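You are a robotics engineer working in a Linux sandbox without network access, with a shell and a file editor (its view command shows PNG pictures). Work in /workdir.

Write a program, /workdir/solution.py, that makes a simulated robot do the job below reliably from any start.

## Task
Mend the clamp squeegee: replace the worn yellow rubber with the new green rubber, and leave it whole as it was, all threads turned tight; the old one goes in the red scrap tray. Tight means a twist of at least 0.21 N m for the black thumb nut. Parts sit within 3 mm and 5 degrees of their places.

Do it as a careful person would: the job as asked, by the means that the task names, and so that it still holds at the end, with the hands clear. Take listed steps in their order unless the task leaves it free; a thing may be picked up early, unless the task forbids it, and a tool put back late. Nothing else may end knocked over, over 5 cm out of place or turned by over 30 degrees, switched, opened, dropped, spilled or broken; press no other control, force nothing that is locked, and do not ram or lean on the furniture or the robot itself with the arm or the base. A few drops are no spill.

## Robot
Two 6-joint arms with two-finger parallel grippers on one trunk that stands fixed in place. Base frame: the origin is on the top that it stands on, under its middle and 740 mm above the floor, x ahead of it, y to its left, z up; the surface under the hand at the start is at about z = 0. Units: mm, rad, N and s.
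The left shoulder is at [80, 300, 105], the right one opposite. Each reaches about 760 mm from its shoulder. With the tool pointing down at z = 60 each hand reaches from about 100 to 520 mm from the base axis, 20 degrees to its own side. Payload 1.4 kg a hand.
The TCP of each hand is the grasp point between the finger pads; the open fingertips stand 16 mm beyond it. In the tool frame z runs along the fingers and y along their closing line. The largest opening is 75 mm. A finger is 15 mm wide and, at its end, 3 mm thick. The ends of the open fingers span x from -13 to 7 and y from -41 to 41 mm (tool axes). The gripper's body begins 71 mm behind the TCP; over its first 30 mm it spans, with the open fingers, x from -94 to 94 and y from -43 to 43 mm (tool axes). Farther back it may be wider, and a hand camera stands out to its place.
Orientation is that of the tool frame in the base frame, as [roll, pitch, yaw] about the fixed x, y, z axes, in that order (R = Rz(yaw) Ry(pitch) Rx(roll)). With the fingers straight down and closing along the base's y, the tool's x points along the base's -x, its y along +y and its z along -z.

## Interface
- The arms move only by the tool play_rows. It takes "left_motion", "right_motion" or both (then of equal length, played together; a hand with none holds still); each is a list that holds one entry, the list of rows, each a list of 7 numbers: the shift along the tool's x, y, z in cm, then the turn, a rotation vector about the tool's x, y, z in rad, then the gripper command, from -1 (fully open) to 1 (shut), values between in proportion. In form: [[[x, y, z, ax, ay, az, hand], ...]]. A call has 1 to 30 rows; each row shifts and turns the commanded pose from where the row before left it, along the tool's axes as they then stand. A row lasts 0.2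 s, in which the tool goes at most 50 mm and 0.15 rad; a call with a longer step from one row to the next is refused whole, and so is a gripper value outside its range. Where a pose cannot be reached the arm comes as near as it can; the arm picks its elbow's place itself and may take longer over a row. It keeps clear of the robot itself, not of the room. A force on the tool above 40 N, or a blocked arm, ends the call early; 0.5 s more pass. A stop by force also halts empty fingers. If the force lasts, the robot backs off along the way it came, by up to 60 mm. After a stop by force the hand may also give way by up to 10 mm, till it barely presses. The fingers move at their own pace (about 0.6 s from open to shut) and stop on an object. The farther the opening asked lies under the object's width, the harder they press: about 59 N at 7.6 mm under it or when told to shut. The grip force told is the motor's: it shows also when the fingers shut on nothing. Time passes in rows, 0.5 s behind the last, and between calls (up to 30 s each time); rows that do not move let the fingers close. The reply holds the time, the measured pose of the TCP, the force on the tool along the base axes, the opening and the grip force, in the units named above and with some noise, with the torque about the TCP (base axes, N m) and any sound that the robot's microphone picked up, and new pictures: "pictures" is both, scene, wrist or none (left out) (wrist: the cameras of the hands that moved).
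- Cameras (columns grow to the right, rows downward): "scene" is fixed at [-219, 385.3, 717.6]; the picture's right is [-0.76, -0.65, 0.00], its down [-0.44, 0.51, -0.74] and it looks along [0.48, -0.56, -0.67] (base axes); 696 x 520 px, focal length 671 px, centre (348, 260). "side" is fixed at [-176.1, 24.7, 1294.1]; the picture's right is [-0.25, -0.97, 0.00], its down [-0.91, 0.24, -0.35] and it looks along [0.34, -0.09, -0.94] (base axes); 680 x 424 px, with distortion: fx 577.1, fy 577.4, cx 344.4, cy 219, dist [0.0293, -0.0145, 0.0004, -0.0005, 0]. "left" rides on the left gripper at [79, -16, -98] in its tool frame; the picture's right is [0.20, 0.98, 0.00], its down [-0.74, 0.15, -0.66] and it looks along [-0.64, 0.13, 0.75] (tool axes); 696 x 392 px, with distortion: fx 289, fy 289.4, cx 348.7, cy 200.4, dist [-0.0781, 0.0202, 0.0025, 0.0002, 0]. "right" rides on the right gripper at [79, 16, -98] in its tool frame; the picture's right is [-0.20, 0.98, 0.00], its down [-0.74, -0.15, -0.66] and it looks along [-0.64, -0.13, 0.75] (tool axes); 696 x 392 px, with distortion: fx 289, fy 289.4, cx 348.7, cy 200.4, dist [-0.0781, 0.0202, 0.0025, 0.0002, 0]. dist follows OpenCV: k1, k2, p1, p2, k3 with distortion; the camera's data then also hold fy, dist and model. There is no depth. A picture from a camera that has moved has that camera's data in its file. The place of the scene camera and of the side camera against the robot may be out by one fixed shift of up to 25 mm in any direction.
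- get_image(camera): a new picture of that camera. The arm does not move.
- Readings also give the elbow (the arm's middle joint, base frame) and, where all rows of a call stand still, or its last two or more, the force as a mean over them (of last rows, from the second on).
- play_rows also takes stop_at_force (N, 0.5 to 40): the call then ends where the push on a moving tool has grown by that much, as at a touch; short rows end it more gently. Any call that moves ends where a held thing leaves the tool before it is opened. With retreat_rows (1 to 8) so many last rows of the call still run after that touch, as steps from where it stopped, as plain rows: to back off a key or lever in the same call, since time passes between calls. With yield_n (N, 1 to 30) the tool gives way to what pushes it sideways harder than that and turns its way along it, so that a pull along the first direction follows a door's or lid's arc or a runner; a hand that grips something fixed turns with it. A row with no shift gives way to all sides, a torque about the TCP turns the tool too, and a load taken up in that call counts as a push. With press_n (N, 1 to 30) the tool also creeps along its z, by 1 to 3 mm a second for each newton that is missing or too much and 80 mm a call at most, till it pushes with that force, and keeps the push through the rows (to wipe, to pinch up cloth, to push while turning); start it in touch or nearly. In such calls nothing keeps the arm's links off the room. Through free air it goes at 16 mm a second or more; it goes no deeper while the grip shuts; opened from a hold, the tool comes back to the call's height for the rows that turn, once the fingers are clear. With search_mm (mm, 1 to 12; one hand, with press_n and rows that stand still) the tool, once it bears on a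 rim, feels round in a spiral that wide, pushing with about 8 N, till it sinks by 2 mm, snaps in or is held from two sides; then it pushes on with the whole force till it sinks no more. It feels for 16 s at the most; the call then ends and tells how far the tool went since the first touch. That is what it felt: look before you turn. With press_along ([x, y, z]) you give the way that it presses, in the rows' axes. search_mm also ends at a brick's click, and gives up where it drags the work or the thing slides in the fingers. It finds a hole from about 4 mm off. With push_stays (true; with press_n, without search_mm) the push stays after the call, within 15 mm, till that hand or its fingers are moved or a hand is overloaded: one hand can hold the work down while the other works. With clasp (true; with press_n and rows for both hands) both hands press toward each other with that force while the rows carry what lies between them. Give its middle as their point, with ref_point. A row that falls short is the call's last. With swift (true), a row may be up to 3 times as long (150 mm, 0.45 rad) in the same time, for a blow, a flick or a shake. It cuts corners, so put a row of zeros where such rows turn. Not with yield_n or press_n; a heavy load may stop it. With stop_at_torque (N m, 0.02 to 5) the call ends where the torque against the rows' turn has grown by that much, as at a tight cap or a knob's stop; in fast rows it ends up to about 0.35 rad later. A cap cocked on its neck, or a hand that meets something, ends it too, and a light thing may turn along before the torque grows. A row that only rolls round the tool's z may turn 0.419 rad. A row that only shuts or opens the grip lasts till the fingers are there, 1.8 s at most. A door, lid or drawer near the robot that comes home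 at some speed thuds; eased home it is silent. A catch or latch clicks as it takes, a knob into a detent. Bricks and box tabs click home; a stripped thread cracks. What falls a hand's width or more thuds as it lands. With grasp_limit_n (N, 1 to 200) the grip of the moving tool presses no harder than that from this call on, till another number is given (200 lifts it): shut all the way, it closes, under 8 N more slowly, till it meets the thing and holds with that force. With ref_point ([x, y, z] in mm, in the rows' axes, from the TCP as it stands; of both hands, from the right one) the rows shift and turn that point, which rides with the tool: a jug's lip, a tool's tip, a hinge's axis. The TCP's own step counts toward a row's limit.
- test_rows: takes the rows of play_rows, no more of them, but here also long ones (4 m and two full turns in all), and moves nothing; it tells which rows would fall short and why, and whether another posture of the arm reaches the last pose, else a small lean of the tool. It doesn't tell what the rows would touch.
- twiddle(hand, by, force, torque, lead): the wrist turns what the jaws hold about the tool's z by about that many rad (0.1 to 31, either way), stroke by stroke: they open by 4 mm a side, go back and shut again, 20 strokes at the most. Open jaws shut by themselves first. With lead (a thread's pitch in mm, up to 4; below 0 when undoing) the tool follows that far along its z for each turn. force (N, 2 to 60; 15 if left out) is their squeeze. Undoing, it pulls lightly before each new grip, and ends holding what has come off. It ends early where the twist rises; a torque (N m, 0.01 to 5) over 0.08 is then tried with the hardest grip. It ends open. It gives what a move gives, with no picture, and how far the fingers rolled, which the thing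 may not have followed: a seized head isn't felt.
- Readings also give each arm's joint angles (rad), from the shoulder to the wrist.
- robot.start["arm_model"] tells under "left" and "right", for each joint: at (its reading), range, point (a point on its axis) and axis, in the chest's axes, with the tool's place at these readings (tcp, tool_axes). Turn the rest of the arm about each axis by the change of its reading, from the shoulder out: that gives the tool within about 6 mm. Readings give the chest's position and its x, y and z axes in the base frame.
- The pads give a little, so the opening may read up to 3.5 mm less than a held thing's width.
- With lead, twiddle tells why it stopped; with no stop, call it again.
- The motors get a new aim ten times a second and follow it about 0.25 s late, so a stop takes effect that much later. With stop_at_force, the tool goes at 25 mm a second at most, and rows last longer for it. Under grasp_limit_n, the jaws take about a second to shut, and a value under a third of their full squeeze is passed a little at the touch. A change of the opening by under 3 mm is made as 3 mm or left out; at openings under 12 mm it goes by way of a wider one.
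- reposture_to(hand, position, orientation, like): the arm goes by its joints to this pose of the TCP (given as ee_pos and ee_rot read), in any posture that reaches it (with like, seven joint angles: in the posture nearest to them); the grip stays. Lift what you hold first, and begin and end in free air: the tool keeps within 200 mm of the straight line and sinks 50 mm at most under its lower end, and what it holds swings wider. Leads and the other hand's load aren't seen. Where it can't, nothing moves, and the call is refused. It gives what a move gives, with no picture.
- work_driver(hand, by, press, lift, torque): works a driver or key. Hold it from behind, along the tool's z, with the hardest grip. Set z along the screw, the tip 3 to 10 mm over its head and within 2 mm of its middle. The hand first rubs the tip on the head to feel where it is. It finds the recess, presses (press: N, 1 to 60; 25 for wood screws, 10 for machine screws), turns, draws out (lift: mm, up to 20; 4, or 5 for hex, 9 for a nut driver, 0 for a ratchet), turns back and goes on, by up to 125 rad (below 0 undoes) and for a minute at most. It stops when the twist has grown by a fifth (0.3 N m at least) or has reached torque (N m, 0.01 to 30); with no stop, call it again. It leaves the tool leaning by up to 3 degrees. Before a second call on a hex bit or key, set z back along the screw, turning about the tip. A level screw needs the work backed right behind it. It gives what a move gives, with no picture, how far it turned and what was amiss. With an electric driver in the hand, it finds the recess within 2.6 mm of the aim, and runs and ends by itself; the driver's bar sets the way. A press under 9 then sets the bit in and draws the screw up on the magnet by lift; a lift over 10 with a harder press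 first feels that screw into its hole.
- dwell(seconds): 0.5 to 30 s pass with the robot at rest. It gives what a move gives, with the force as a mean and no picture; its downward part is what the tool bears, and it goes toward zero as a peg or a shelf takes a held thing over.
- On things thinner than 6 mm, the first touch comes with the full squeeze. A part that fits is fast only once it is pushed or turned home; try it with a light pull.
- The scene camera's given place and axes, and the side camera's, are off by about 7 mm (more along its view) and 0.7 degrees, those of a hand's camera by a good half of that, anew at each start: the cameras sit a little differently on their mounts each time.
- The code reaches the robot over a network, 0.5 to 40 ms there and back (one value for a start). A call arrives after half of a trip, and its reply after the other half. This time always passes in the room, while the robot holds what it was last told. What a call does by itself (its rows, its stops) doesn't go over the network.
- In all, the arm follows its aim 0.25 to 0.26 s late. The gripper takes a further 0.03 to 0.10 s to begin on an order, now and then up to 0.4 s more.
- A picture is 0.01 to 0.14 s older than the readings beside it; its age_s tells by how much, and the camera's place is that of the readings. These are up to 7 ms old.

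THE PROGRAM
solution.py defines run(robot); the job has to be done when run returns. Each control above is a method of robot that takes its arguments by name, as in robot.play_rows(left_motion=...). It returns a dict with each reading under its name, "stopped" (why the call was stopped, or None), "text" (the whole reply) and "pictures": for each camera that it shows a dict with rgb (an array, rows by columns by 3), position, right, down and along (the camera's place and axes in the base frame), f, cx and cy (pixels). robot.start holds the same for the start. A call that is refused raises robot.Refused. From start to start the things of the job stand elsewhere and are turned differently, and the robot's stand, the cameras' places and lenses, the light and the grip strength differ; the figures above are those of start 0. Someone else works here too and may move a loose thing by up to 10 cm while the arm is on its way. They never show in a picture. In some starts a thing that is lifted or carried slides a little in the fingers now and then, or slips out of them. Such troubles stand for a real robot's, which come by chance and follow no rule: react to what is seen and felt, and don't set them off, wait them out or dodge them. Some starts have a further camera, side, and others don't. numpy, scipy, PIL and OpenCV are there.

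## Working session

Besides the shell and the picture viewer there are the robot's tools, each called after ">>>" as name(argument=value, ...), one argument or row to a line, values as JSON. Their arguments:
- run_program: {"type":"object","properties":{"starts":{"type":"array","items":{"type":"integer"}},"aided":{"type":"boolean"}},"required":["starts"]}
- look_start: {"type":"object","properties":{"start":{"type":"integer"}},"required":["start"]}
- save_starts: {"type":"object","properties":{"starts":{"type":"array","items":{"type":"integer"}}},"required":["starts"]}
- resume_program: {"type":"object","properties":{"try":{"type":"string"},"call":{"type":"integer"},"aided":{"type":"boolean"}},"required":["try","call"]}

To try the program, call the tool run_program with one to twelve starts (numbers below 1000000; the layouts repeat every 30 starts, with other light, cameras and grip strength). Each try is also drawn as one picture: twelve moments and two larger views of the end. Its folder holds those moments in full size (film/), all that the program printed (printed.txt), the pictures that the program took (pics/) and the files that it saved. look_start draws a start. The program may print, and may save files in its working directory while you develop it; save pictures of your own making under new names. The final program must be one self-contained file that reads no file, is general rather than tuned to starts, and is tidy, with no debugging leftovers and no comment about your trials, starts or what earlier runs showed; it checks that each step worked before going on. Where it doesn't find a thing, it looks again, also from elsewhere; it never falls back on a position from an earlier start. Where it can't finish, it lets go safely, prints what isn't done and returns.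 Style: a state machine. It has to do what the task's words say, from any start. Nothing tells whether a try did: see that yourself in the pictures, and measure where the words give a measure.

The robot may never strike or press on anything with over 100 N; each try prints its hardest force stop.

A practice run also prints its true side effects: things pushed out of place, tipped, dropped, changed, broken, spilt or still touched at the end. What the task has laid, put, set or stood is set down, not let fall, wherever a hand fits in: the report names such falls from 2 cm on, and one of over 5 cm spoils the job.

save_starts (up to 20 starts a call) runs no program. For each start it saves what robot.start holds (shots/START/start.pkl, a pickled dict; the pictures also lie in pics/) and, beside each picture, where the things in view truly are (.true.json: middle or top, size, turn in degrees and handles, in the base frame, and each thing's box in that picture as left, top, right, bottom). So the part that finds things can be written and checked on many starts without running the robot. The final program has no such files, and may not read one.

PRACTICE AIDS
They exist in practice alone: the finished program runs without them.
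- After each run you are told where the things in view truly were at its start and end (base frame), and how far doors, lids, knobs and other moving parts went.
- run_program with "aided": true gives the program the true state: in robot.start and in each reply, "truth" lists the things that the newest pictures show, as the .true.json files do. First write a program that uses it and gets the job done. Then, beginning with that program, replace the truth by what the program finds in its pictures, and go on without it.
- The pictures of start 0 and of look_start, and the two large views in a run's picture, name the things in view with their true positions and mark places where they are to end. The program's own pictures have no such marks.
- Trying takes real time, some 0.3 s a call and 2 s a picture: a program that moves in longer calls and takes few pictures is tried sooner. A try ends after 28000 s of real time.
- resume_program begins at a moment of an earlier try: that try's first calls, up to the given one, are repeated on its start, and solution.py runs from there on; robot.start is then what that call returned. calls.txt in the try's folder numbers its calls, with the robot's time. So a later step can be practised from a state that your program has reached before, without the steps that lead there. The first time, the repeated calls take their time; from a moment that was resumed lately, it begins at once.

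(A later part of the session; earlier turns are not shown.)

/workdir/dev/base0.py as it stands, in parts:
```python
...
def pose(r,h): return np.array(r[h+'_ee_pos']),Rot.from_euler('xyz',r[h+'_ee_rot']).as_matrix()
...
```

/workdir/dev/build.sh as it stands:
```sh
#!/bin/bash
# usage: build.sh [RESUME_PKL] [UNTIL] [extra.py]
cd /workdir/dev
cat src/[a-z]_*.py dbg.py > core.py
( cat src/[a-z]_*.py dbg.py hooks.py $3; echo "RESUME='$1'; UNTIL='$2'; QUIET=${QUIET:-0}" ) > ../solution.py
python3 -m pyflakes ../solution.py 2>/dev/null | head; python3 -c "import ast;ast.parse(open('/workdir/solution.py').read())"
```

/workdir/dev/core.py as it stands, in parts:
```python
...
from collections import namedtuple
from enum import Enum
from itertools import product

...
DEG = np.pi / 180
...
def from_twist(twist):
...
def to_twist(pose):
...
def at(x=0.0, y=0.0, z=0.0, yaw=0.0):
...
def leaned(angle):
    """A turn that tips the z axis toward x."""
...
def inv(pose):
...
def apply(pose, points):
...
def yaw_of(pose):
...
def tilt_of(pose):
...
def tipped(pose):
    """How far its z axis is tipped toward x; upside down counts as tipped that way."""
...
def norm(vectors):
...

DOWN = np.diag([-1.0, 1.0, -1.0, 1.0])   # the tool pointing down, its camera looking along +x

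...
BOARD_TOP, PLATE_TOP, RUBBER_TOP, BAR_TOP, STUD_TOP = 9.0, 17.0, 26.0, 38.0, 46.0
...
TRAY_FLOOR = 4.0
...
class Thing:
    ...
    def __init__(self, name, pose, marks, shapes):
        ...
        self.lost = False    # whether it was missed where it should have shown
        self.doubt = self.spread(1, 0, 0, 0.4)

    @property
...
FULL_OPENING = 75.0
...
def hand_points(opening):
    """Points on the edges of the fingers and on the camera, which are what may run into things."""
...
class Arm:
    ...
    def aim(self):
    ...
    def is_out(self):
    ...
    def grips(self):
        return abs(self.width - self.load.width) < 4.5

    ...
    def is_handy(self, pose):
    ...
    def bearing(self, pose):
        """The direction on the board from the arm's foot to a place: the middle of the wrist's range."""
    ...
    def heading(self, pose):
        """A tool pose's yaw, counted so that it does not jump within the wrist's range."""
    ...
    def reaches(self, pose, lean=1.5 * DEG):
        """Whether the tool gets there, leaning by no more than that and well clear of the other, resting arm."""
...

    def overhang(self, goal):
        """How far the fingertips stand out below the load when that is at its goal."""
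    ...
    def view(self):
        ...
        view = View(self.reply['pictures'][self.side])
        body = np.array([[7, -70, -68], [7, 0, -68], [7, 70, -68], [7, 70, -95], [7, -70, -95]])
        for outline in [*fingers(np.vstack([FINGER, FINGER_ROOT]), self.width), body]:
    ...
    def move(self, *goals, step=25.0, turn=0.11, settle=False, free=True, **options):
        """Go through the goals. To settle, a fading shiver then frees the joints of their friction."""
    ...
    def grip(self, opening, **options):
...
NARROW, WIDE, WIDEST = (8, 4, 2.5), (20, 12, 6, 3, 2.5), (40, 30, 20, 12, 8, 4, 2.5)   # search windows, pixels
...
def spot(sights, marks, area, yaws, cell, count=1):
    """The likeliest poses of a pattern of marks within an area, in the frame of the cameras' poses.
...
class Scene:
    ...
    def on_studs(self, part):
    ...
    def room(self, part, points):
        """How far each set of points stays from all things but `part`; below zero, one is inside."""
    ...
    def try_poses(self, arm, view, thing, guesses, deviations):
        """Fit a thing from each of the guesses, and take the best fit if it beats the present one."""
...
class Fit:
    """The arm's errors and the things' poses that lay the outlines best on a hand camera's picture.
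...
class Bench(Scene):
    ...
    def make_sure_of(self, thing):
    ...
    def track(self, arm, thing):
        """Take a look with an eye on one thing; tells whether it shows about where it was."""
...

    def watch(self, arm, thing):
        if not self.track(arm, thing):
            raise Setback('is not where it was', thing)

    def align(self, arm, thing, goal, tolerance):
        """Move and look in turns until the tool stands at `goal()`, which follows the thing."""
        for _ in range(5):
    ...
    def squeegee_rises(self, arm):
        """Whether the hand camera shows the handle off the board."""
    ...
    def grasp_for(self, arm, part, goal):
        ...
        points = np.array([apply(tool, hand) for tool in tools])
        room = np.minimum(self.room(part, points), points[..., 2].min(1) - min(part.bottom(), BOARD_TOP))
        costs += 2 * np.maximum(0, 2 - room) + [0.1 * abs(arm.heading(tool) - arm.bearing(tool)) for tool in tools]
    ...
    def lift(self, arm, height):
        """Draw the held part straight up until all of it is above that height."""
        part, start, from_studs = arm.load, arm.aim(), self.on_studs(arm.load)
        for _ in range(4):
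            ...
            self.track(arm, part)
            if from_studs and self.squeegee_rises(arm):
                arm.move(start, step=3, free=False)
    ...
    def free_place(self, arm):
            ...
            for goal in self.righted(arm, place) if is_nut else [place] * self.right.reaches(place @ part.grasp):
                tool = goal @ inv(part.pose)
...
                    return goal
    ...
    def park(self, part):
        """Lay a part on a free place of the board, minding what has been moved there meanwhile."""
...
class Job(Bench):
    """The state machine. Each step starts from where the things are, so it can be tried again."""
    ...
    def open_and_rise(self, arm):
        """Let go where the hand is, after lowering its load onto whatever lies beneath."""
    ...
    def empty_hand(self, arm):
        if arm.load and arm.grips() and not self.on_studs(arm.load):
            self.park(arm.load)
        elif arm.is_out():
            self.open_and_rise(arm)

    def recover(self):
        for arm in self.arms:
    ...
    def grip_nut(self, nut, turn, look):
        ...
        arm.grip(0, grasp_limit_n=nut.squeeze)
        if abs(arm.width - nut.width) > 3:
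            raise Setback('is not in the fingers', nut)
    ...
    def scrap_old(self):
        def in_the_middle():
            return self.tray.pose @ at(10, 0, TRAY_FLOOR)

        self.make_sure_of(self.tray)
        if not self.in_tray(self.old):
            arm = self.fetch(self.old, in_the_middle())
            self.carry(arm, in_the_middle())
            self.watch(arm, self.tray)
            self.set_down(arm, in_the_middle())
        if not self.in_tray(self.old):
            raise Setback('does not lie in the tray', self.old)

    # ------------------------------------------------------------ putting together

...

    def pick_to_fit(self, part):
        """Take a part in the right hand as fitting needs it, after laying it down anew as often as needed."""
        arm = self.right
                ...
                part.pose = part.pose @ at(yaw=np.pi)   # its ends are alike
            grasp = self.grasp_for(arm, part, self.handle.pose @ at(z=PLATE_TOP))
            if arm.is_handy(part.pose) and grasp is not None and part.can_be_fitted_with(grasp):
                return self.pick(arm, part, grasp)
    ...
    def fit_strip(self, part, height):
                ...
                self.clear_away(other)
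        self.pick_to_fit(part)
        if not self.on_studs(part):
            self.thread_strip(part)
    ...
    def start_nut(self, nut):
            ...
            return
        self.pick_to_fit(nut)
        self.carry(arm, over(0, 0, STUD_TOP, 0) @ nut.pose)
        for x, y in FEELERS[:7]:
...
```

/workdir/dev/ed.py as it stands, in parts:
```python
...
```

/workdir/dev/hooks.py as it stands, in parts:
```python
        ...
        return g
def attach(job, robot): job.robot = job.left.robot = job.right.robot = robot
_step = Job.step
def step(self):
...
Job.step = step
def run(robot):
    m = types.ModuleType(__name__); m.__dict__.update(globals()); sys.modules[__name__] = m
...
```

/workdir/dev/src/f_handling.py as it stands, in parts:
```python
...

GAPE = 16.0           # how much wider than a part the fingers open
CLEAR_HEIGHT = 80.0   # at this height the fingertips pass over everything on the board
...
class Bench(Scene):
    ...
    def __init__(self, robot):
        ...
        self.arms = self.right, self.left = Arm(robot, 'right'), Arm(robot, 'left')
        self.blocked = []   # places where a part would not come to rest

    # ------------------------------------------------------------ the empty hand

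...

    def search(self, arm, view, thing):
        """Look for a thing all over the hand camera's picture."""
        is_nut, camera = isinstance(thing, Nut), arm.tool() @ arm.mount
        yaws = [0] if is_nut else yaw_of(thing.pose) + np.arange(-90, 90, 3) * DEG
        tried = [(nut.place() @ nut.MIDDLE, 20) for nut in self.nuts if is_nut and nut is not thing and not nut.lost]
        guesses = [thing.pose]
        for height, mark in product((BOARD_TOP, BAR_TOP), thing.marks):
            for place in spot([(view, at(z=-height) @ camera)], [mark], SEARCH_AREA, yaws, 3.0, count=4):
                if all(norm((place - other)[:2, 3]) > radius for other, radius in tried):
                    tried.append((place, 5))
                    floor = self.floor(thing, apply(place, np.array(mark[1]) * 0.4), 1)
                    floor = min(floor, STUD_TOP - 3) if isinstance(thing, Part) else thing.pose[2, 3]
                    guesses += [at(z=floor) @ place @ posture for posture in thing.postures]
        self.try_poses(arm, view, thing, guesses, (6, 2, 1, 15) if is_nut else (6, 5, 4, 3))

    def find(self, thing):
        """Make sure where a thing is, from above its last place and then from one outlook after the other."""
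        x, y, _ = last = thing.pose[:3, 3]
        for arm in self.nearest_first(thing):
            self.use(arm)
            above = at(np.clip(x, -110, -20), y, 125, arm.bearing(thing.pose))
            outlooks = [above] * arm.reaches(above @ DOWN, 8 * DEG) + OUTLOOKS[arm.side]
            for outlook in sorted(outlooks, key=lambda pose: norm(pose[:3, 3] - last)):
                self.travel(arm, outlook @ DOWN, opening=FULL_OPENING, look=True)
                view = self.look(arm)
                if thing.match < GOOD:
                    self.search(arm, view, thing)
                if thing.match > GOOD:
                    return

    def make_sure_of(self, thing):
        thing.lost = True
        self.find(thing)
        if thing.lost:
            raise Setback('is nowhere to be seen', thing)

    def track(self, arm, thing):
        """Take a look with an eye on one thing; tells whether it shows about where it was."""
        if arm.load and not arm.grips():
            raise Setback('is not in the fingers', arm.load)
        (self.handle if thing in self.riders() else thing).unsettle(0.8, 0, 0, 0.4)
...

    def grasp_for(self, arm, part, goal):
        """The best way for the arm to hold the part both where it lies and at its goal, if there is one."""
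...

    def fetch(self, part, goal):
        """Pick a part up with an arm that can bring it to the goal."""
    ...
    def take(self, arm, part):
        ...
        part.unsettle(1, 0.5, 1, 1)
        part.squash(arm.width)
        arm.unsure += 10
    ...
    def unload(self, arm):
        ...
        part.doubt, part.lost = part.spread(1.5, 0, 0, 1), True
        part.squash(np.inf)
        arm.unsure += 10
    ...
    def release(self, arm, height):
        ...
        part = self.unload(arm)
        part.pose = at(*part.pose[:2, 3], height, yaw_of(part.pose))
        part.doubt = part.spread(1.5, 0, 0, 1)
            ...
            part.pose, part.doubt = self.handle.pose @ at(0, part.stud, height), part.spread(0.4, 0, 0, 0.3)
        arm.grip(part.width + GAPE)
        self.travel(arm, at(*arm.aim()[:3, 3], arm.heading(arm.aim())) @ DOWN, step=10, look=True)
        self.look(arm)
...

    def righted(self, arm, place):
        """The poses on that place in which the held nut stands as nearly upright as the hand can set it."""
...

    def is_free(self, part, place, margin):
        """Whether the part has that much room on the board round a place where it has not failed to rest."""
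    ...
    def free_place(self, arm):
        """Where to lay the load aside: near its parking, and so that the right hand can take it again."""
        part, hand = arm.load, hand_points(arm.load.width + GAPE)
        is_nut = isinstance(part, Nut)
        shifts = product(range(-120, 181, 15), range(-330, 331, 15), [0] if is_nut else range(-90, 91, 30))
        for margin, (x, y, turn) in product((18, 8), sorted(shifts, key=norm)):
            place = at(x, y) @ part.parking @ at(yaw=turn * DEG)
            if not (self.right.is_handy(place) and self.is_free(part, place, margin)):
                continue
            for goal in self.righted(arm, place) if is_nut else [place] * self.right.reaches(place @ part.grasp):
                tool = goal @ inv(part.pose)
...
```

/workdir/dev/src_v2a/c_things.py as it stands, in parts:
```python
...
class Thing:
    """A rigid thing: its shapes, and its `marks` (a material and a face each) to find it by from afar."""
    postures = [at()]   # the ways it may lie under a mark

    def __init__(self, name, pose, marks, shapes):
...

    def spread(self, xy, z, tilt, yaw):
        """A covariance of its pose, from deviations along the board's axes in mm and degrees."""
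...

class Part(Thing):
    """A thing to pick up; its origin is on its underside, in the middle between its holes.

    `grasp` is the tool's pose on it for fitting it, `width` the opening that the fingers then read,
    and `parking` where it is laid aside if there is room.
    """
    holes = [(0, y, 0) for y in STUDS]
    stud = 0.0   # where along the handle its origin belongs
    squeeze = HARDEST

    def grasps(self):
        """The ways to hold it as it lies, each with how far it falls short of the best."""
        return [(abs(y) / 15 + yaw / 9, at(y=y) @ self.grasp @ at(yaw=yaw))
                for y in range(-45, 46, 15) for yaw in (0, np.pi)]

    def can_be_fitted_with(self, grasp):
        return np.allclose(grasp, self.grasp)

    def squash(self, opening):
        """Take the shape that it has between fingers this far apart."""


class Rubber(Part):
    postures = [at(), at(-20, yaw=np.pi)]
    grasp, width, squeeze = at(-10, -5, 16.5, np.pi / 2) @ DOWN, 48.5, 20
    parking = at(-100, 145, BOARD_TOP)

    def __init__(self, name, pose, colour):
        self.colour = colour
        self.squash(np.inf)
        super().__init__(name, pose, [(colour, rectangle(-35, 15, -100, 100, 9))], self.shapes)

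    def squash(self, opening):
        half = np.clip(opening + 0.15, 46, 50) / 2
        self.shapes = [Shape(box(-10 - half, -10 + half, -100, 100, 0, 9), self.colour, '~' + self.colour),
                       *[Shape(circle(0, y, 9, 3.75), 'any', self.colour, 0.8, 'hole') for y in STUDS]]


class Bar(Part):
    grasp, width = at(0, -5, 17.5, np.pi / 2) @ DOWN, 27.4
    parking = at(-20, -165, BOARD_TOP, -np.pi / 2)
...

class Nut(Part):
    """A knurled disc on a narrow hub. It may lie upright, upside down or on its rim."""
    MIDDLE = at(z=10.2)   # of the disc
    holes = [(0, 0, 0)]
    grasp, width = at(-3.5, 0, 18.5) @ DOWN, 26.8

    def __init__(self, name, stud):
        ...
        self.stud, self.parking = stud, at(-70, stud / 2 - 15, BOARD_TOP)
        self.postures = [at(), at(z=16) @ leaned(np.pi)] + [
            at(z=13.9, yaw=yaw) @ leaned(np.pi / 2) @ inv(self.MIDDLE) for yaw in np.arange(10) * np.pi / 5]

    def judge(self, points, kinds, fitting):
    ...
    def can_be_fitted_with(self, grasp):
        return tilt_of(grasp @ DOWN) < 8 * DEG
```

View /workdir/tmp/m.png

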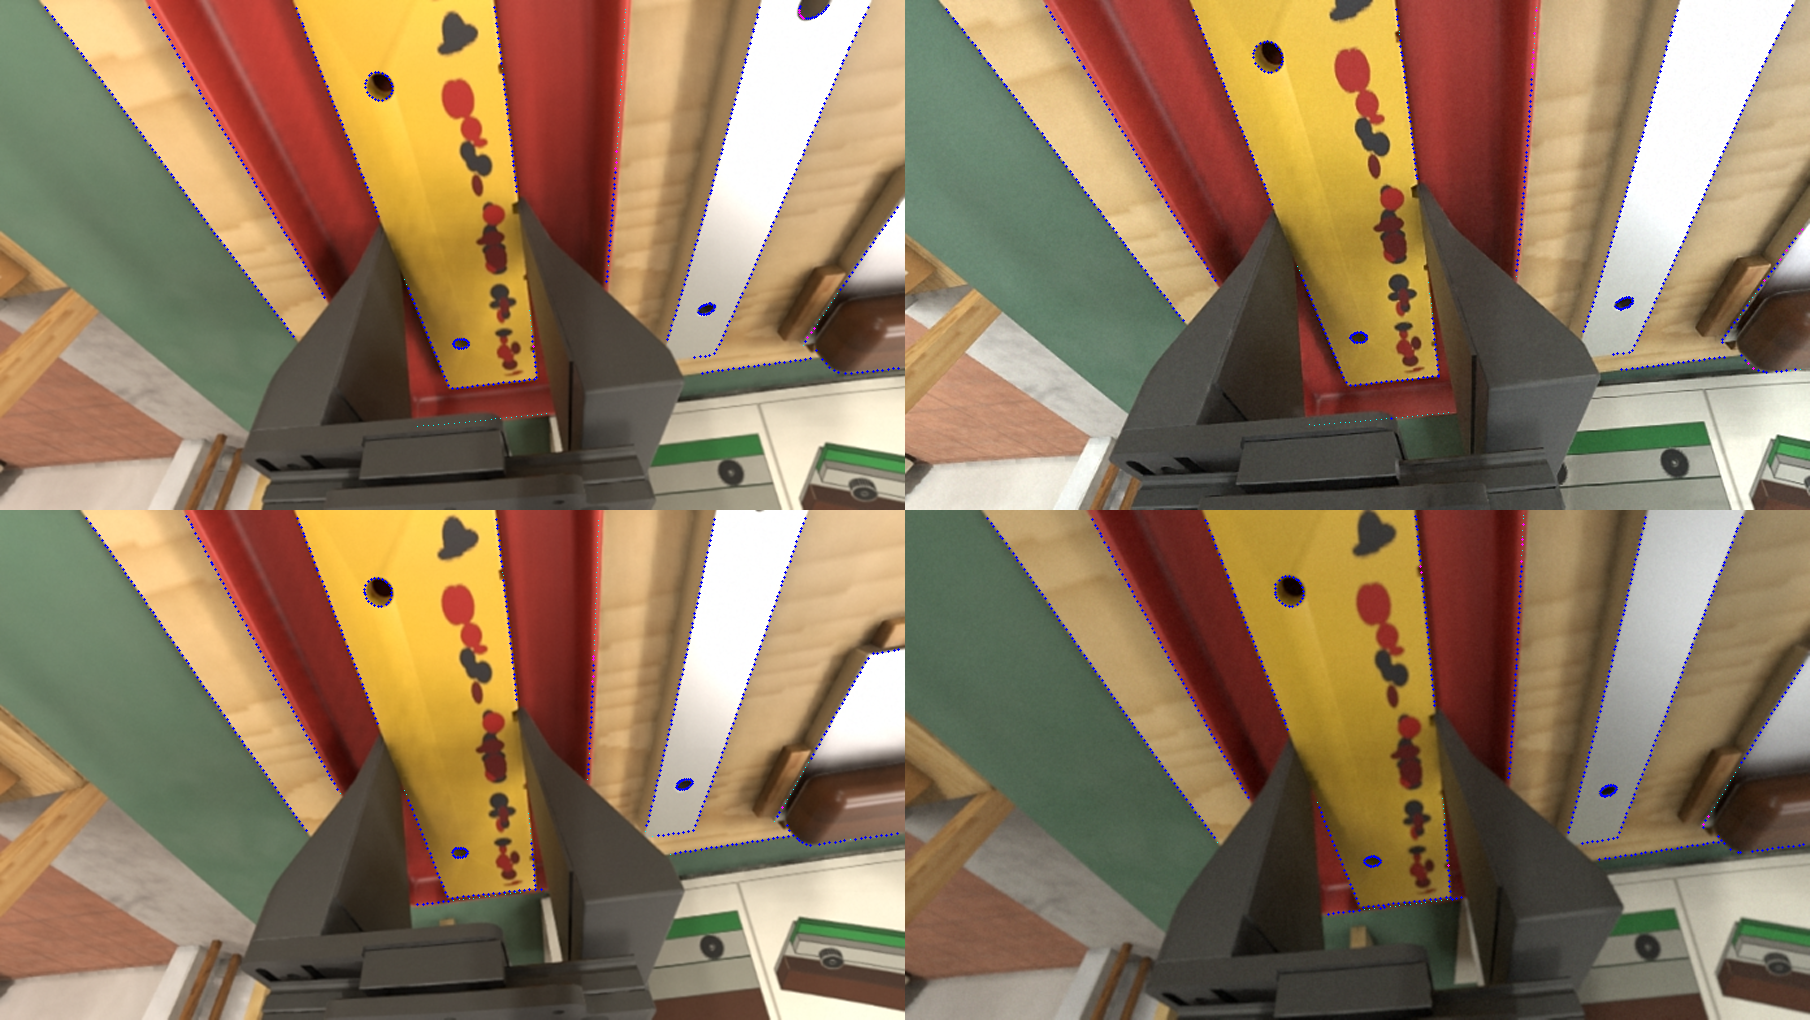

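```bash
cd /workdir/dev; python3 - <<'E'
from off import *
ims=[]
for run,i in [('020_start33',52),('020_start33',62),('020_start17',44),('020_start17',50),('020_start17',5),('020_start15',57)]:
    J,A,v=state(run,i); im=cv2.resize(v.rgb.astype(np.uint8),None,fx=1.2,fy=1.2); print(A.side,A.width)
    for z in (-68,-62,-56):
        for y in range(-60,61,10): cv2.circle(im,tuple(np.int32(1.2*v.project(apply(inv(A.mount),[7,y,z])))),2,(255,0,0) if y==0 else (0,255,255) if y>0 else (255,0,255),-1)
    cs,_=cv2.findContours(v.hidden,0,1); cv2.drawContours(im,[np.int32(c*1.2) for c in cs],-1,(0,255,0)); ims.append(im[200:])
sheet(ims,2)
E
```

```text
right 48.0
right 64.2
right 74.6
left 75.0
right 40.3
left 64.4
```

View /workdir/tmp/m.png

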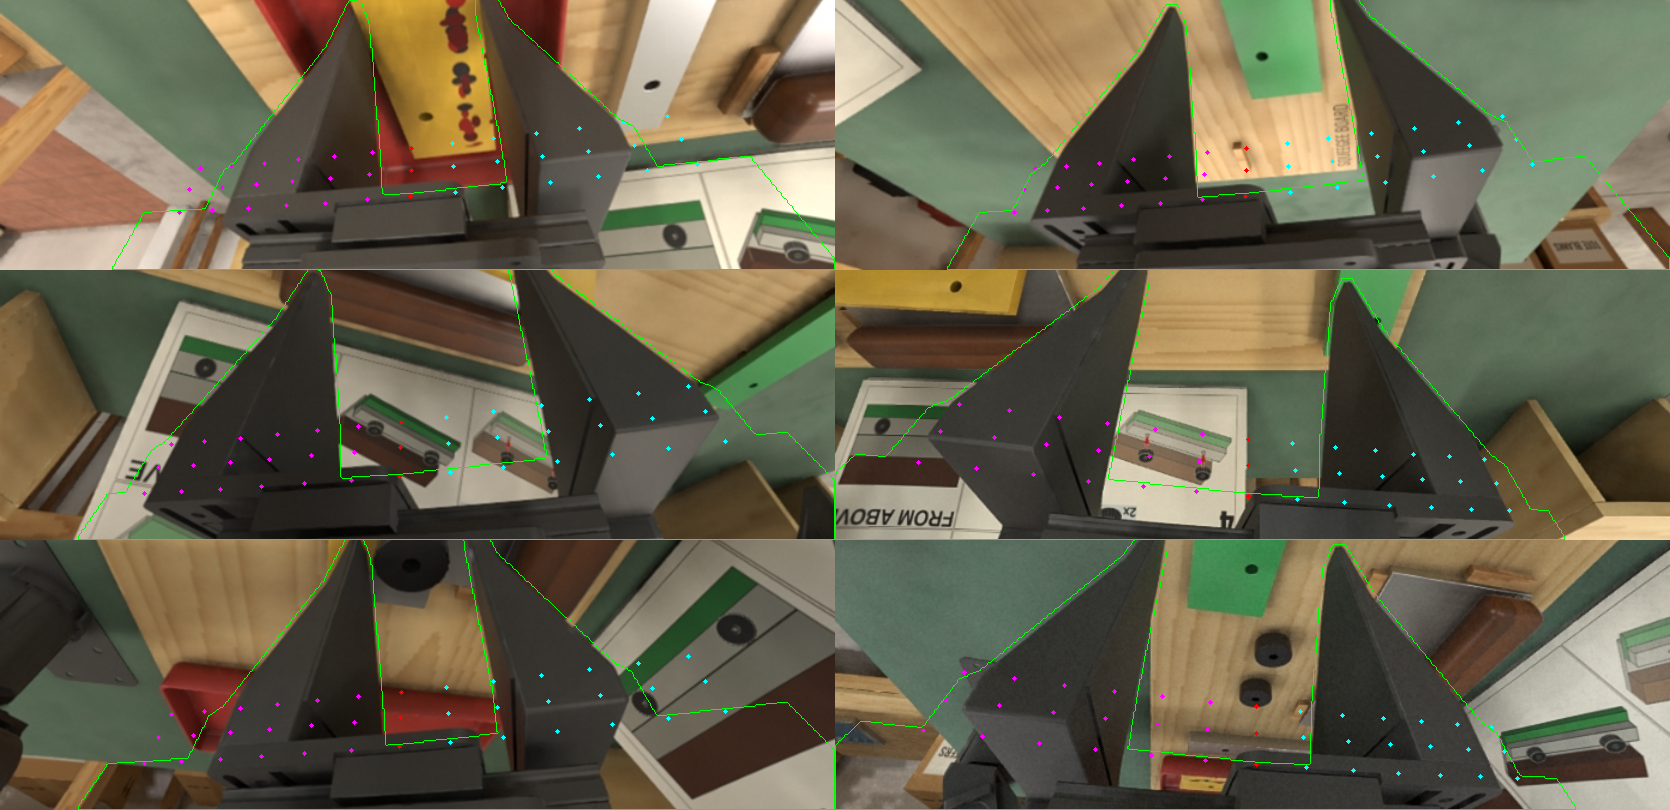

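```bash
cd /workdir/dev; python3 - <<'E'
from ed import sub
sub('d',"[[7, -70, -68], [7, 0, -68], [7, 70, -68], [7, 70, -95], [7, -70, -95]]","[[7, -70, -66], [7, 0, -66], [7, 70, -66], [7, 70, -95], [7, -70, -95]]")
sub('d',"        return abs(self.width - self.load.width) < 4.5","        return -4.5 < self.width - self.load.span(inv(self.load.pose)) < 14")
s=open('src/c_things.py').read()
i=s.index('class Part(Thing)'); j=s.index('class Nut(Part)')
s=s[:i]+'''class Part(Thing):
    """A thing to pick up; its origin is on its underside, in the middle between its holes.

    `grasp` is the tool's pose on it for fitting it, and `parking` where it is laid aside if there is room.
    """
    stud = 0.0   # where along the handle its origin belongs
    squeeze = HARDEST

    def span(self, grasp):
        """The opening that the fingers read when they hold it so."""
        raise NotImplementedError

    def grasps(self):
        """The ways to hold it as it lies, each with how far it falls short of the best."""
        raise NotImplementedError

    def set_on(self, place):
        """The poses, best first, in which its holder may let go of it for it to end up on that place."""
        raise NotImplementedError

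    def conform(self, opening):
        """Take the shape and the pose that it has between fingers this far apart."""


class Strip(Part):
    """A flat strip with two holes. It may lie flat, lean on something or stand on a long edge."""
    holes = [(0, y, 0) for y in STUDS]
    PINCH = 8.0   # how far beyond the TCP the pads bear on it

    def __init__(self, name, pose, material, edges, thickness):
        self.material, self.thickness, self.breadth = material, thickness, edges[1] - edges[0]
        self.middle = at(np.mean(edges), 0, thickness / 2)
        super().__init__(name, pose, [(material, rectangle(*edges, -100, 100, thickness))], self.outlines(*edges))
        self.postures = [at(yaw=yaw) @ leaned(roll * DEG) for roll in (0, 30, -30, 60, -60, 89, -89)
                         for yaw in ((0, np.pi) if sum(edges) else (0,))]

    def outlines(self, *edges):
        raise NotImplementedError

    def hole_outlines(self, noise):
        return [Shape(circle(0, y, z, 3.7)[::way], 'any', self.material, noise, 'hole')
                for y in STUDS for z, way in ((self.thickness, 1), (0, -1))]

    def span(self, grasp):
        return (self.thickness if abs(grasp[2, 1]) > 0.7 else self.breadth) - 1

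    def grasps(self):
        """Grips across its edges or, where it is steep, across its faces, which square up to the pads."""
        roll, holds = np.arctan2(-self.pose[2, 0], self.pose[2, 2]), []
        upward = -np.sign(roll) * np.pi / 2
        for most_lean in (0.7, 0.5, 0.25, 0):
            for turn, reach, most_slack in ((0, self.grasp[2, 3] - self.thickness / 2, 0.14), (upward, self.breadth / 2, 0.7)):
                lean = np.clip(roll + turn, -most_lean, most_lean)
                slack = lean - roll - turn
                if abs(slack) < most_slack:
                    hold = leaned(turn) @ at(z=reach - self.PINCH) @ leaned(slack) @ at(0, -5, self.PINCH, np.pi / 2)
                    holds.append((4 * abs(turn) + 6 * abs(slack) / most_slack, self.middle @ hold @ DOWN))
        return [(cost + abs(y) / 15 + yaw / 9 + rise, at(y=y) @ hold @ at(z=-rise, yaw=yaw))
                for (cost, hold), y, yaw, rise in product(dict(holds).items(), range(-60, 61, 15), (0, np.pi), (0, 2, 4))]

    def can_be_fitted_with(self, grasp):
        miss = to_twist(inv(self.grasp) @ grasp)
        return norm(miss[:3]) < 3 and norm(miss[3:]) < 0.15

    def set_on(self, place):
        """Held by its faces, it is stood on its lower edge, leaning so that it falls flat."""
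        if abs(self.pose[1, 2]) < 0.7:
            return [place]
        side = np.sign(self.pose[2, 0])
        edge = at(self.middle[0, 3] + side * self.breadth / 2)
        return [place @ edge @ leaned(side * (np.arctan2(self.breadth, self.thickness) - 0.28)) @ inv(edge)]

    def conform(self, opening):
        by_faces = opening < self.breadth - 6
        half = np.clip(np.inf if by_faces else opening + self.give, self.breadth - 4, self.breadth) / 2
        self.shapes = self.outlines(self.middle[0, 3] - half, self.middle[0, 3] + half)
        if self.holder:
            across = self.pose[:3, 2 if by_faces else 0]
            turn = from_twist([0, 0, self.PINCH, *np.cross(across, [0, np.sign(across[1]), 0])])
            squared = turn @ at(z=-self.PINCH) @ self.pose
            self.pose = at(y=-(squared @ self.middle)[1, 3]) @ squared


class Rubber(Strip):
    grasp, squeeze, give = at(-10, -5, 16.5, np.pi / 2) @ DOWN, 20, 0.15
    parking = at(-100, 145, BOARD_TOP)

    def __init__(self, name, pose, colour):
        super().__init__(name, pose, colour, (-35, 15), 9)

    def outlines(self, *edges):
        return [Shape(box(*edges, -100, 100, 0, 9), self.material, '~' + self.material), *self.hole_outlines(0.8)]


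class Bar(Strip):
    grasp, give = at(0, -5, 17.5, np.pi / 2) @ DOWN, 3.5
    parking = at(-20, -165, BOARD_TOP, -np.pi / 2)

    def __init__(self):
        super().__init__('clamp bar', at(z=RUBBER_TOP), 'metal', (-14, 14), 12)

    def outlines(self, *edges):
        return [Shape(box(*edges, -100, 100, 0, 12)), Shape(rectangle(*edges, -100, 100, 11.8), 'metal'),
                *self.hole_outlines(0.5)]


'''+s[j:]
open('src/c_things.py','w').write(s)
sub('c','''    MIDDLE = at(z=10.2)   # of the disc
    holes = [(0, 0, 0)]
    grasp, width = at(-3.5, 0, 18.5) @ DOWN, 26.8
''','''    holes, middle, grasp = [(0, 0, 0)], at(z=10.2), at(-3.5, 0, 18.5) @ DOWN
    postures = [at(), leaned(np.pi), *[at(yaw=yaw * DEG) @ leaned(np.pi / 2) for yaw in range(0, 360, 36)]]
''')
sub('c','''        self.postures = [at(), at(z=16) @ leaned(np.pi)] + [
            at(z=13.9, yaw=yaw) @ leaned(np.pi / 2) @ inv(self.MIDDLE) for yaw in np.arange(10) * np.pi / 5]
''','''
    def span(self, grasp):
        return 26.8
''')
sub('c','''        return tilt_of(grasp @ DOWN) < 8 * DEG
''','''        return tilt_of(grasp @ DOWN) < 8 * DEG

    def set_on(self, place):
        """It is set as nearly upright as the hand can lean."""
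        lean = np.clip(-tipped(DOWN @ self.pose), *LEANS)
        yaws = self.holder.bearing(place) + np.linspace(-1.9, 1.9, 21)
        yaws = yaws[np.argsort(0.1 * abs(yaws - yaws.mean()) + abs(lean * np.cos(yaws)))]
        return [self.resting(at(yaw=yaw) @ leaned(lean) @ DOWN @ self.pose, *place[:3, 3]) for yaw in yaws]
''')
sub('c','''    postures = [at()]   # the ways it may lie under a mark
''','''    middle, postures = at(), [at()]   # the postures are the ways it may be turned under a mark
''')
sub('c','''    def spread(self, xy, z, tilt, yaw):''','''    def resting(self, posture, x, y, floor):
        """Its pose when turned so, with its middle over that place on a floor of that height."""
        foot = np.r_[(posture @ self.middle)[:2, 3], apply(posture, self.corners)[:, 2].min()]
        return at(*[x, y, floor] - foot) @ posture

    def spread(self, xy, z, tilt, yaw):''')
s=open('src/c_things.py').read().replace('MIDDLE','middle'); open('src/c_things.py','w').write(s)

# ---- handling
s=open('src/f_handling.py').read()
def between(a,b,new):
    global s
    i=s.index(a); j=s.index(b,i); s=s[:i]+new+s[j:]
between('    def search(','    def make_sure_of','''    def search(self, arm, view, thing):
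        """Look for a thing all over the hand camera's picture, in every posture."""
        is_nut, camera = isinstance(thing, Nut), arm.tool() @ arm.mount
        yaws = [0] if is_nut else np.arctan2(-thing.pose[0, 1], thing.pose[1, 1]) + np.arange(-90, 90, 3) * DEG
        tried = [(nut.place() @ nut.middle, 20) for nut in self.nuts if is_nut and nut is not thing and not nut.lost]
        guesses = [thing.pose]
        for height, mark in product((BOARD_TOP, BAR_TOP), thing.marks):
            for place in spot([(view, at(z=-height) @ camera)], [mark], SEARCH_AREA, yaws, 3.0, count=4):
                if all(norm((place - other)[:2, 3]) > radius for other, radius in tried):
                    tried.append((place, 5))
                    floor = self.floor(thing, apply(place, np.array(mark[1]) * 0.4), 1)
                    floor = min(floor, STUD_TOP - 3) if isinstance(thing, Part) else thing.pose[2, 3]
                    guesses += [thing.resting(place @ posture, *(place @ thing.middle)[:2, 3], floor)
                                for posture in thing.postures]
        deviations = (6, 2, 1, 15) if is_nut else (6, 8, 7, 3) if isinstance(thing, Strip) else (6, 1, 0.3, 3)
        self.try_poses(arm, view, thing, guesses, deviations)

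    def above(self, arm, thing, turns):
        """Outlooks over the thing's last place, with the wrist turned by so much."""
        x, y, _ = thing.pose[:3, 3]
        outlooks = [at(np.clip(x, -110, -20), y, 125, arm.bearing(thing.pose) + turn) for turn in turns]
        return [outlook for outlook in outlooks if arm.reaches(outlook @ DOWN, 8 * DEG)]

    def confirms(self, arm, outlook, thing):
        """Look for a thing from an outlook; tells whether it is where it was thought to be."""
        self.travel(arm, outlook @ DOWN, opening=FULL_OPENING, look=True)
        view, before = self.look(arm), apply(thing.pose, thing.corners)
        if thing.match < GOOD:
            self.search(arm, view, thing)
        return thing.match > GOOD and norm(apply(thing.pose, thing.corners)[:, None] - before).min(1).max() < 6

    def find(self, thing):
        """Look from one outlook after the other; a thing that turns up elsewhere has to show there twice."""
        last = thing.pose
        for arm in self.nearest_first(thing):
            self.use(arm)
            for outlook in sorted(self.above(arm, thing, [0]) + OUTLOOKS[arm.side], key=lambda pose: norm((pose - last)[:3, 3])):
                if self.confirms(arm, outlook, thing):
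                    return
                if thing.seen and any(self.confirms(arm, other, thing) for other in self.above(arm, thing, (0.7, -0.7))):
                    return

''')
between('    def grasp_for(','    def fetch(','''    def clearance(self, part, grasps, gape):
        """How much room the open hand has with each of these grasps on the part as it lies."""
        points = np.array([apply(part.pose @ grasp, hand_points(part.span(grasp) + gape)) for grasp in grasps])
        return np.minimum(self.room(part, points), points[..., 2].min(1) + 1 - min(part.bottom(), BOARD_TOP))

    def grasp_for(self, arm, part, goal):
        """The best way for the arm to hold the part where it lies, and if possible at its goal as well."""
        costs, grasps = map(np.array, zip(*part.grasps()))
        for gape in GAPES:
            costs += np.maximum(0, 1.5 - self.clearance(part, grasps, gape))
        for k, tool in enumerate(part.pose @ grasps):
            costs[k] += 0.1 * abs(arm.heading(tool) - arm.bearing(tool)) + 3 * self.failures_at(tool)
        within_reach = list(islice((grasp for grasp in grasps[np.argsort(costs)] if arm.reaches(part.pose @ grasp)), 4))
        return max(within_reach, key=lambda grasp: isinstance(part, Nut) or arm.reaches(goal @ grasp), default=None)

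    def failures_at(self, tool):
        return sum(norm(to_twist(inv(other) @ tool) * [1, 1, 1, 40, 40, 40]) < 8 for other in self.misgrips)

    def pick(self, arm, part, grasp):
        """Grip a part where it lies, with the fingers opened no wider than there is room for."""
        gape = max(GAPES, key=lambda gape: min(1, *self.clearance(part, [grasp], gape)) + gape / 9)
        self.misgrips.append(part.pose @ grasp)
        self.use(arm)
        self.travel(arm, part.pose @ grasp @ at(z=-22), opening=part.span(grasp) + gape, look=True)
        self.watch(arm, part)
        self.align(arm, part, lambda: part.pose @ grasp @ at(z=-22), 2.5)
        self.align(arm, part, lambda: part.pose @ grasp, 1.3)
        arm.grip(0, look=True, grasp_limit_n=part.squeeze)
        self.take(arm, part)
        self.watch(arm, part)
        self.misgrips.pop()

''')
between('    def righted(','    def is_free(','')
open('src/f_handling.py','w').write(s)
sub('f',"GAPE = 16.0           # how much wider than a part the fingers open","GAPE, _ = GAPES = (16.0, 7.0)   # how much wider than a part the fingers open: as a rule, and in a tight spot")
sub('f',"        self.blocked = []   # places where a part would not come to rest\n","        self.blocked = []    # places where a part would not come to rest\n        self.misgrips = []   # tool poses at which a part could not be gripped\n")
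sub('f',"part.squash(arm.width)","part.conform(arm.width)")
sub('f',"part.squash(np.inf)","part.conform(np.inf)")
sub('f','''        part.pose = at(*part.pose[:2, 3], height, yaw_of(part.pose))''','''        part.pose = at(*part.pose[:2, 3], height, yaw_of(part.pose))''')
sub('f','''        arm.grip(part.width + GAPE)
        self.travel(''','''        arm.grip(arm.width + GAPE)
        if abs(arm.aim()[2, 1]) > 0.2:   # the part leans on the lower finger, which has to slide out
            arm.move(arm.aim() @ at(z=-35), step=3)
        self.travel(''')
sub('f',"hand_points(arm.load.width + GAPE)","hand_points(arm.width + GAPE)")
sub('f','''        shifts = product(range(-120, 181, 15), range(-330, 331, 15), [0] if is_nut else range(-90, 91, 30))
        for margin, (x, y, turn) in product((18, 8), sorted(shifts, key=norm)):
''','''        shifts = product(range(-120, 181, 15), range(-330, 331, 15), [0] if is_nut else range(-150, 181, 30))
        for (margin, ready), (x, y, turn) in product(((18, True), (8, True), (8, False)), sorted(shifts, key=norm)):
''')
sub('f','''            for goal in self.righted(arm, place) if is_nut else [place] * self.right.reaches(place @ part.grasp):
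''','''            if ready and part is self.new and not self.right.reaches(place @ part.grasp):
                continue
            for goal in part.set_on(place):
''')
sub('g',"abs(arm.width - nut.width) > 3","abs(arm.width - nut.span(nut.grasp)) > 3")
sub('g','''            arm = self.fetch(self.old, in_the_middle())
            self.carry(arm, in_the_middle())
            self.watch(arm, self.tray)
            self.set_down(arm, in_the_middle())
''','''            self.pick_to_fit(self.old)
            self.carry(self.right, in_the_middle())
            if self.tray.lost:
                raise Setback('is not where it was', self.tray)
            self.set_down(self.right, in_the_middle())
''')
sub('a',"from itertools import product","from itertools import islice, product")
E
grep -n "\.width\|squash\|MIDDLE" src/*; ./build.sh
```

```text
src/d_arm.py:94:        self.width, self.force, self.twist = float(reading('grip_width')), reading('ft_force'), reading('moment')[2]
src/d_arm.py:122:        return -4.5 < self.width - self.load.span(inv(self.load.pose)) < 14
src/d_arm.py:157:        hand = apply(goal @ inv(self.load.pose), hand_points(self.width))
src/d_arm.py:166:        for outline in [*fingers(np.vstack([FINGER, FINGER_ROOT]), self.width), body]:
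src/d_arm.py:179:        points, ahead = [np.vstack(fingers(FINGER[piece] + part * np.diff(FINGER, axis=0)[piece], self.width))
src/f_handling.py:207:        part.conform(arm.width)
src/f_handling.py:268:        arm.grip(arm.width + GAPE)
src/f_handling.py:286:        part, hand = arm.load, hand_points(arm.width + GAPE)
src/g_job.py:86:        if arm.width < NUT_OPENING - 2 or arm.opening == 0:
src/g_job.py:87:            arm.grip(max(NUT_OPENING, arm.width + GAPE))
src/g_job.py:138:        if abs(arm.width - nut.span(nut.grasp)) > 3:
```

```bash
cd /workdir/dev; python3 - <<'E'
from ed import sub
sub('c','''        roll, holds = np.arctan2(-self.pose[2, 0], self.pose[2, 2]), []
        upward = -np.sign(roll) * np.pi / 2
        for most_lean in (0.7, 0.5, 0.25, 0):
            for turn, reach, most_slack in ((0, self.grasp[2, 3] - self.thickness / 2, 0.14), (upward, self.breadth / 2, 0.7)):
                lean = np.clip(roll + turn, -most_lean, most_lean)
                slack = lean - roll - turn
                if abs(slack) < most_slack:
                    hold = leaned(turn) @ at(z=reach - self.PINCH) @ leaned(slack) @ at(0, -5, self.PINCH, np.pi / 2)
                    holds.append((4 * abs(turn) + 6 * abs(slack) / most_slack, self.middle @ hold @ DOWN))
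        return [(cost + abs(y) / 15 + yaw / 9 + rise, at(y=y) @ hold @ at(z=-rise, yaw=yaw))
                for (cost, hold), y, yaw, rise in product(dict(holds).items(), range(-60, 61, 15), (0, np.pi), (0, 2, 4))]
''','''        roll, choices = np.arctan2(-self.pose[2, 0], self.pose[2, 2]), []
        by_edges = 0, self.grasp[2, 3] - self.thickness / 2, 0.14
        by_faces = -np.copysign(np.pi / 2, roll), self.breadth / 2, 0.7
        for turn, reach, most_skew in (by_edges, by_faces):
            for skew in {np.clip(roll + turn, -lean, lean) - roll - turn for lean in (0.7, 0.5, 0.25, 0)}:
                pinch = self.middle @ leaned(turn) @ at(z=reach - self.PINCH) @ leaned(skew)
                choices += [(4 * abs(turn) + 6 * abs(skew) / most_skew + abs(y) / 15 + yaw / 9 + 1.5 * rise,
                             pinch @ at(0, y - 5, self.PINCH + rise, np.pi / 2 + yaw) @ DOWN)
                            for y, yaw, rise in product(range(-60, 61, 15), (0, np.pi), (0, 2, 4)) if abs(skew) < most_skew]
        return choices
''')
sub('f',"points[..., 2].min(1) + 1 - min(","points[..., 2].min(1) - min(")
sub('f',"part, start, from_studs = arm.load, arm.aim(), self.on_studs(arm.load)","part, start = arm.load, arm.aim()")
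sub('f',"if from_studs and self.squeegee_rises(arm):","if height > STUD_TOP and self.squeegee_rises(arm):")
sub('f','''    def watch(self, arm, thing):
        if not self.track(arm, thing):
            raise Setback('is not where it was', thing)
''','''    def watch(self, arm, thing):
        """Insist on seeing a thing, but make do with a poor sight of it where that was a false alarm before."""
        if not self.track(arm, thing) and (thing.lost or not count_near(thing.pose, thing.alarms)):
            thing.alarms.append(thing.pose)
            raise Setback('is not where it was', thing)
''')
sub('f','''    def failures_at(self, tool):
        return sum(norm(to_twist(inv(other) @ tool) * [1, 1, 1, 40, 40, 40]) < 8 for other in self.misgrips)

''','')
sub('f',"3 * self.failures_at(tool)","3 * count_near(tool, self.misgrips)")
sub('a','''DOWN = np.diag''','''def count_near(pose, others):
    """How many of the other poses are all but the same as this one."""
    return sum(norm(to_twist(inv(other) @ pose) * [1, 1, 1, 40, 40, 40]) < 6 for other in others)


DOWN = np.diag''')
sub('c','''        self.doubt = self.spread(1, 0, 0, 0.4)
''','''        self.alarms = []     # poses at which it was not seen well enough
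        self.doubt = self.spread(1, 0, 0, 0.4)
''')
sub('g','''        def in_the_middle():
            return self.tray.pose @ at(10, 0, TRAY_FLOOR)

        self.make_sure_of(self.tray)
        if not self.in_tray(self.old):
            self.pick_to_fit(self.old)
            self.carry(self.right, in_the_middle())
            if self.tray.lost:
                raise Setback('is not where it was', self.tray)
            self.set_down(self.right, in_the_middle())
        if not self.in_tray(self.old):
            raise Setback('does not lie in the tray', self.old)
''','''        arm, old, tray = self.right, self.old, self.tray
        self.make_sure_of(tray)
        if self.in_tray(old):
            return
        places = [old.resting(tray.pose @ at(yaw=yaw), *apply(tray.pose, (0, 0, TRAY_FLOOR))) for yaw in (0, np.pi)]
        self.pick_to_fit(old, places[0])
        goal = max((goal for place in places for goal in old.set_on(place)), key=arm.reaches_with_load)
        self.carry(arm, goal)
        if tray.lost or not arm.reaches_with_load(goal):
            raise Setback('is not under the hand', tray)
        self.set_down(arm, goal)
        if not self.in_tray(old):
            raise Setback('does not lie in the tray', old)
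''')
sub('g','''    def pick_to_fit(self, part):
        """Take a part in the right hand as fitting needs it, after laying it down anew as often as needed."""''','''    def pick_to_fit(self, part, goal):
        """Take a part in the right hand as its goal needs it, after laying it down anew as often as needed."""''')
sub('g','''            grasp = self.grasp_for(arm, part, self.handle.pose @ at(z=PLATE_TOP))
            if arm.is_handy(part.pose) and grasp is not None and part.can_be_fitted_with(grasp):''','''            grasp = self.grasp_for(arm, part, goal) if arm.is_handy(part.pose) else None
            if grasp is not None and (part is self.old or part.can_be_fitted_with(grasp)):''')
sub('g',"self.pick_to_fit(part)\n","self.pick_to_fit(part, self.handle.pose @ at(z=height))\n")
sub('g',"self.pick_to_fit(nut)\n","self.pick_to_fit(nut, self.handle.pose)\n")
sub('g','''        if arm.load and arm.grips() and not self.on_studs(arm.load):
            self.park(arm.load)
        elif arm.is_out():
            self.open_and_rise(arm)
''','''        if arm.load and arm.grips() and not self.on_studs(arm.load):
            with suppress(Setback):
                return self.park(arm.load)
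        if arm.is_out():
            self.open_and_rise(arm)
''')
sub('a',"from enum import Enum","from contextlib import suppress\nfrom enum import Enum")
sub('d','''    def overhang(self, goal):''','''    def reaches_with_load(self, goal):
        return self.reaches(goal @ inv(self.load.pose))

    def overhang(self, goal):''')
sub('f','''                tool = goal @ inv(part.pose)
                if arm.reaches(tool) and self.room(part, apply(tool, hand)) > 5:''','''                if arm.reaches_with_load(goal) and self.room(part, apply(goal @ inv(part.pose), hand)) > 5:''')
# hooks: upgrade old pickles
s=open('hooks.py').read()
s=s.replace("attach(job, robot)\n    else","attach(job, robot); upgrade(job, robot)\n    else")
s=s.replace("def run(robot):",'''def upgrade(job, robot):
    fresh = Job(robot)
    for a, b in [(job, fresh), *zip(job.arms, fresh.arms)]:
        for k, v in b.__dict__.items(): a.__dict__.setdefault(k, v)
    for a, b in zip(job.things, fresh.things):
        a.__dict__ = {**b.__dict__, **{k: a.__dict__[k] for k in ('pose', 'holder', 'match', 'lost', 'doubt')}}
    job.setbacks = dict.fromkeys(State, 0)
def run(robot):''')
open('hooks.py','w').write(s)
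E
./build.sh; cat > t_search.py <<'E'
from off import *
import sys,time
run,name=sys.argv[1:3]; ims=[]
for i in map(int,sys.argv[3:]):
    J,A,v=state(run,i); t={SHORT[t.name]:t for t in J.things}[name]; t.match=0; t0=time.time(); J.search(A,v,t)
    print(i,'%.1fs'%(time.time()-t0),'%.2f'%t.match,ps(t.pose@t.middle)); ims.append(overlay(Fit(J,A,v,NARROW[1:]),1.1))
sheet(ims,2)
E
python3 t_search.py 020_start17 old 44 45 46 47 48 53;  python3 t_search.py 020_start14 new 61 62
```

```text
44 4.7s 0.90 (-16.0 -12.3 35.6 | 2.6 -56.3 -3.5)
45 4.5s 0.96 (-16.2 -12.1 35.5 | 2.4 -56.1 -3.4)
46 4.0s 0.92 (-14.0 -10.7 32.1 | 2.7 -52.5 -3.4)
47 4.2s 0.92 (-16.3 -12.1 36.2 | 2.5 -54.7 -3.5)
48 9.8s 0.86 (-13.3 -8.2 31.6 | 4.0 -51.8 -3.3)
53 5.5s 0.96 (-16.2 -11.7 34.8 | 2.8 -55.6 -3.6)
61 10.7s 0.85 (-87.7 30.6 25.7 | 0.1 -32.1 -2.8)
62 0.5s 0.93 (-87.7 30.6 25.5 | 0.3 -31.5 -2.8)
```

```bash
cd /workdir/dev; ls ../runs/020_start17/cp_16*; ./build.sh /workdir/runs/020_start17/cp_160_SCRAP_OLD.pkl FIT_NEW
```

```text
../runs/020_start17/cp_160_SCRAP_OLD.pkl
```

>>> resume_program(
  try="020_start17",
  call=160,
  aided=true,
)

```text
start 17: the program crashed; ended at 390 s after 10 calls; force stops 0; side effects: squeegee worn is still touched; picture: runs/021_start17/film.png
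truly, at the start (base frame, mm): new green rubber middle [292.0, 199.0, 22.0], turned -2.0 degrees; clamp bar middle [298.0, -127.0, 32.0], turned -92.0 degrees; black thumb nut middle [301.0, -67.0, 46.0], turned -92.0 degrees; black thumb nut middle [296.0, -187.0, 46.0], turned -92.0 degrees; worn yellow rubber middle [288.0, -126.0, 21.0], turned -92.0 degrees; red scrap tray top [267.0, -396.0, 13.0], turned -2.0 degrees; red scrap tray middle [267.0, -396.0, 20.0], turned -2.0 degrees; squeegee handle middle [336.0, -128.0, 28.0], turned -92.0 degrees; squeegee leaflet middle [545.0, -116.0, 133.0], turned -94.0 degrees; squeegee board middle [278.0, -126.0, 9.0], turned -92.0 degrees
truly, at the end (base frame, mm): new green rubber middle [292.0, 199.0, 22.0], turned -2.0 degrees; clamp bar middle [273.0, -290.0, 15.0], turned 177.0 degrees; black thumb nut middle [228.0, -111.0, 17.0], turned -68.0 degrees; black thumb nut middle [182.0, -189.0, 17.0], turned -58.0 degrees; worn yellow rubber middle [285.0, -137.0, 76.0], turned -97.0 degrees; red scrap tray top [267.0, -396.0, 13.0], turned -2.0 degrees; squeegee handle middle [335.0, -129.0, 28.0], turned -92.0 degrees; squeegee board middle [278.0, -126.0, 9.0], turned -92.0 degrees; squeegee leaflet middle [545.0, -116.0, 133.0], turned -94.0 degrees; red scrap tray middle [267.0, -396.0, 20.0], turned -2.0 degrees
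Traceback (most recent call last):
  File "solution.py", line 1776, in run
    try: main(job)
         ~~~~^^^^^
  File "solution.py", line 1780, in main
    while job.state not in (State.DONE, State.FAILED): job.step()
                                                       ~~~~~~~~^^
  File "solution.py", line 1760, in step
    return _step(self)
  File "solution.py", line 1402, in step
    self.state = action(*arguments) or STEPS[STEPS.index(self.state) + 1]
                 ~~~~~~^^^^^^^^^^^^
  File "solution.py", line 1561, in scrap_old
    self.carry(arm, goal)
    ~~~~~~~~~~^^^^^^^^^^^
  File "solution.py", line 1256, in carry
    self.lift(arm, self.floor(part, apply(part.place(), part.corners), 8) + 3)
    ~~~~~~~~~^^^^^^^^^^^^^^^^^^^^^^^^^^^^^^^^^^^^^^^^^^^^^^^^^^^^^^^^^^^^^^^^^
  File "solution.py", line 1246, in lift
    if height > STUD_TOP and self.squeegee_rises(arm):
                             ~~~~~~~~~~~~~~~~~~~^^^^^
  File "solution.py", line 1731, in rises
    z = apply(fit.poses(fit.change)[self.handle], Part.holes)[:, 2]
                                                  ^^^^^^^^^^
AttributeError: type object 'Part' has no attribute 'holes'
```

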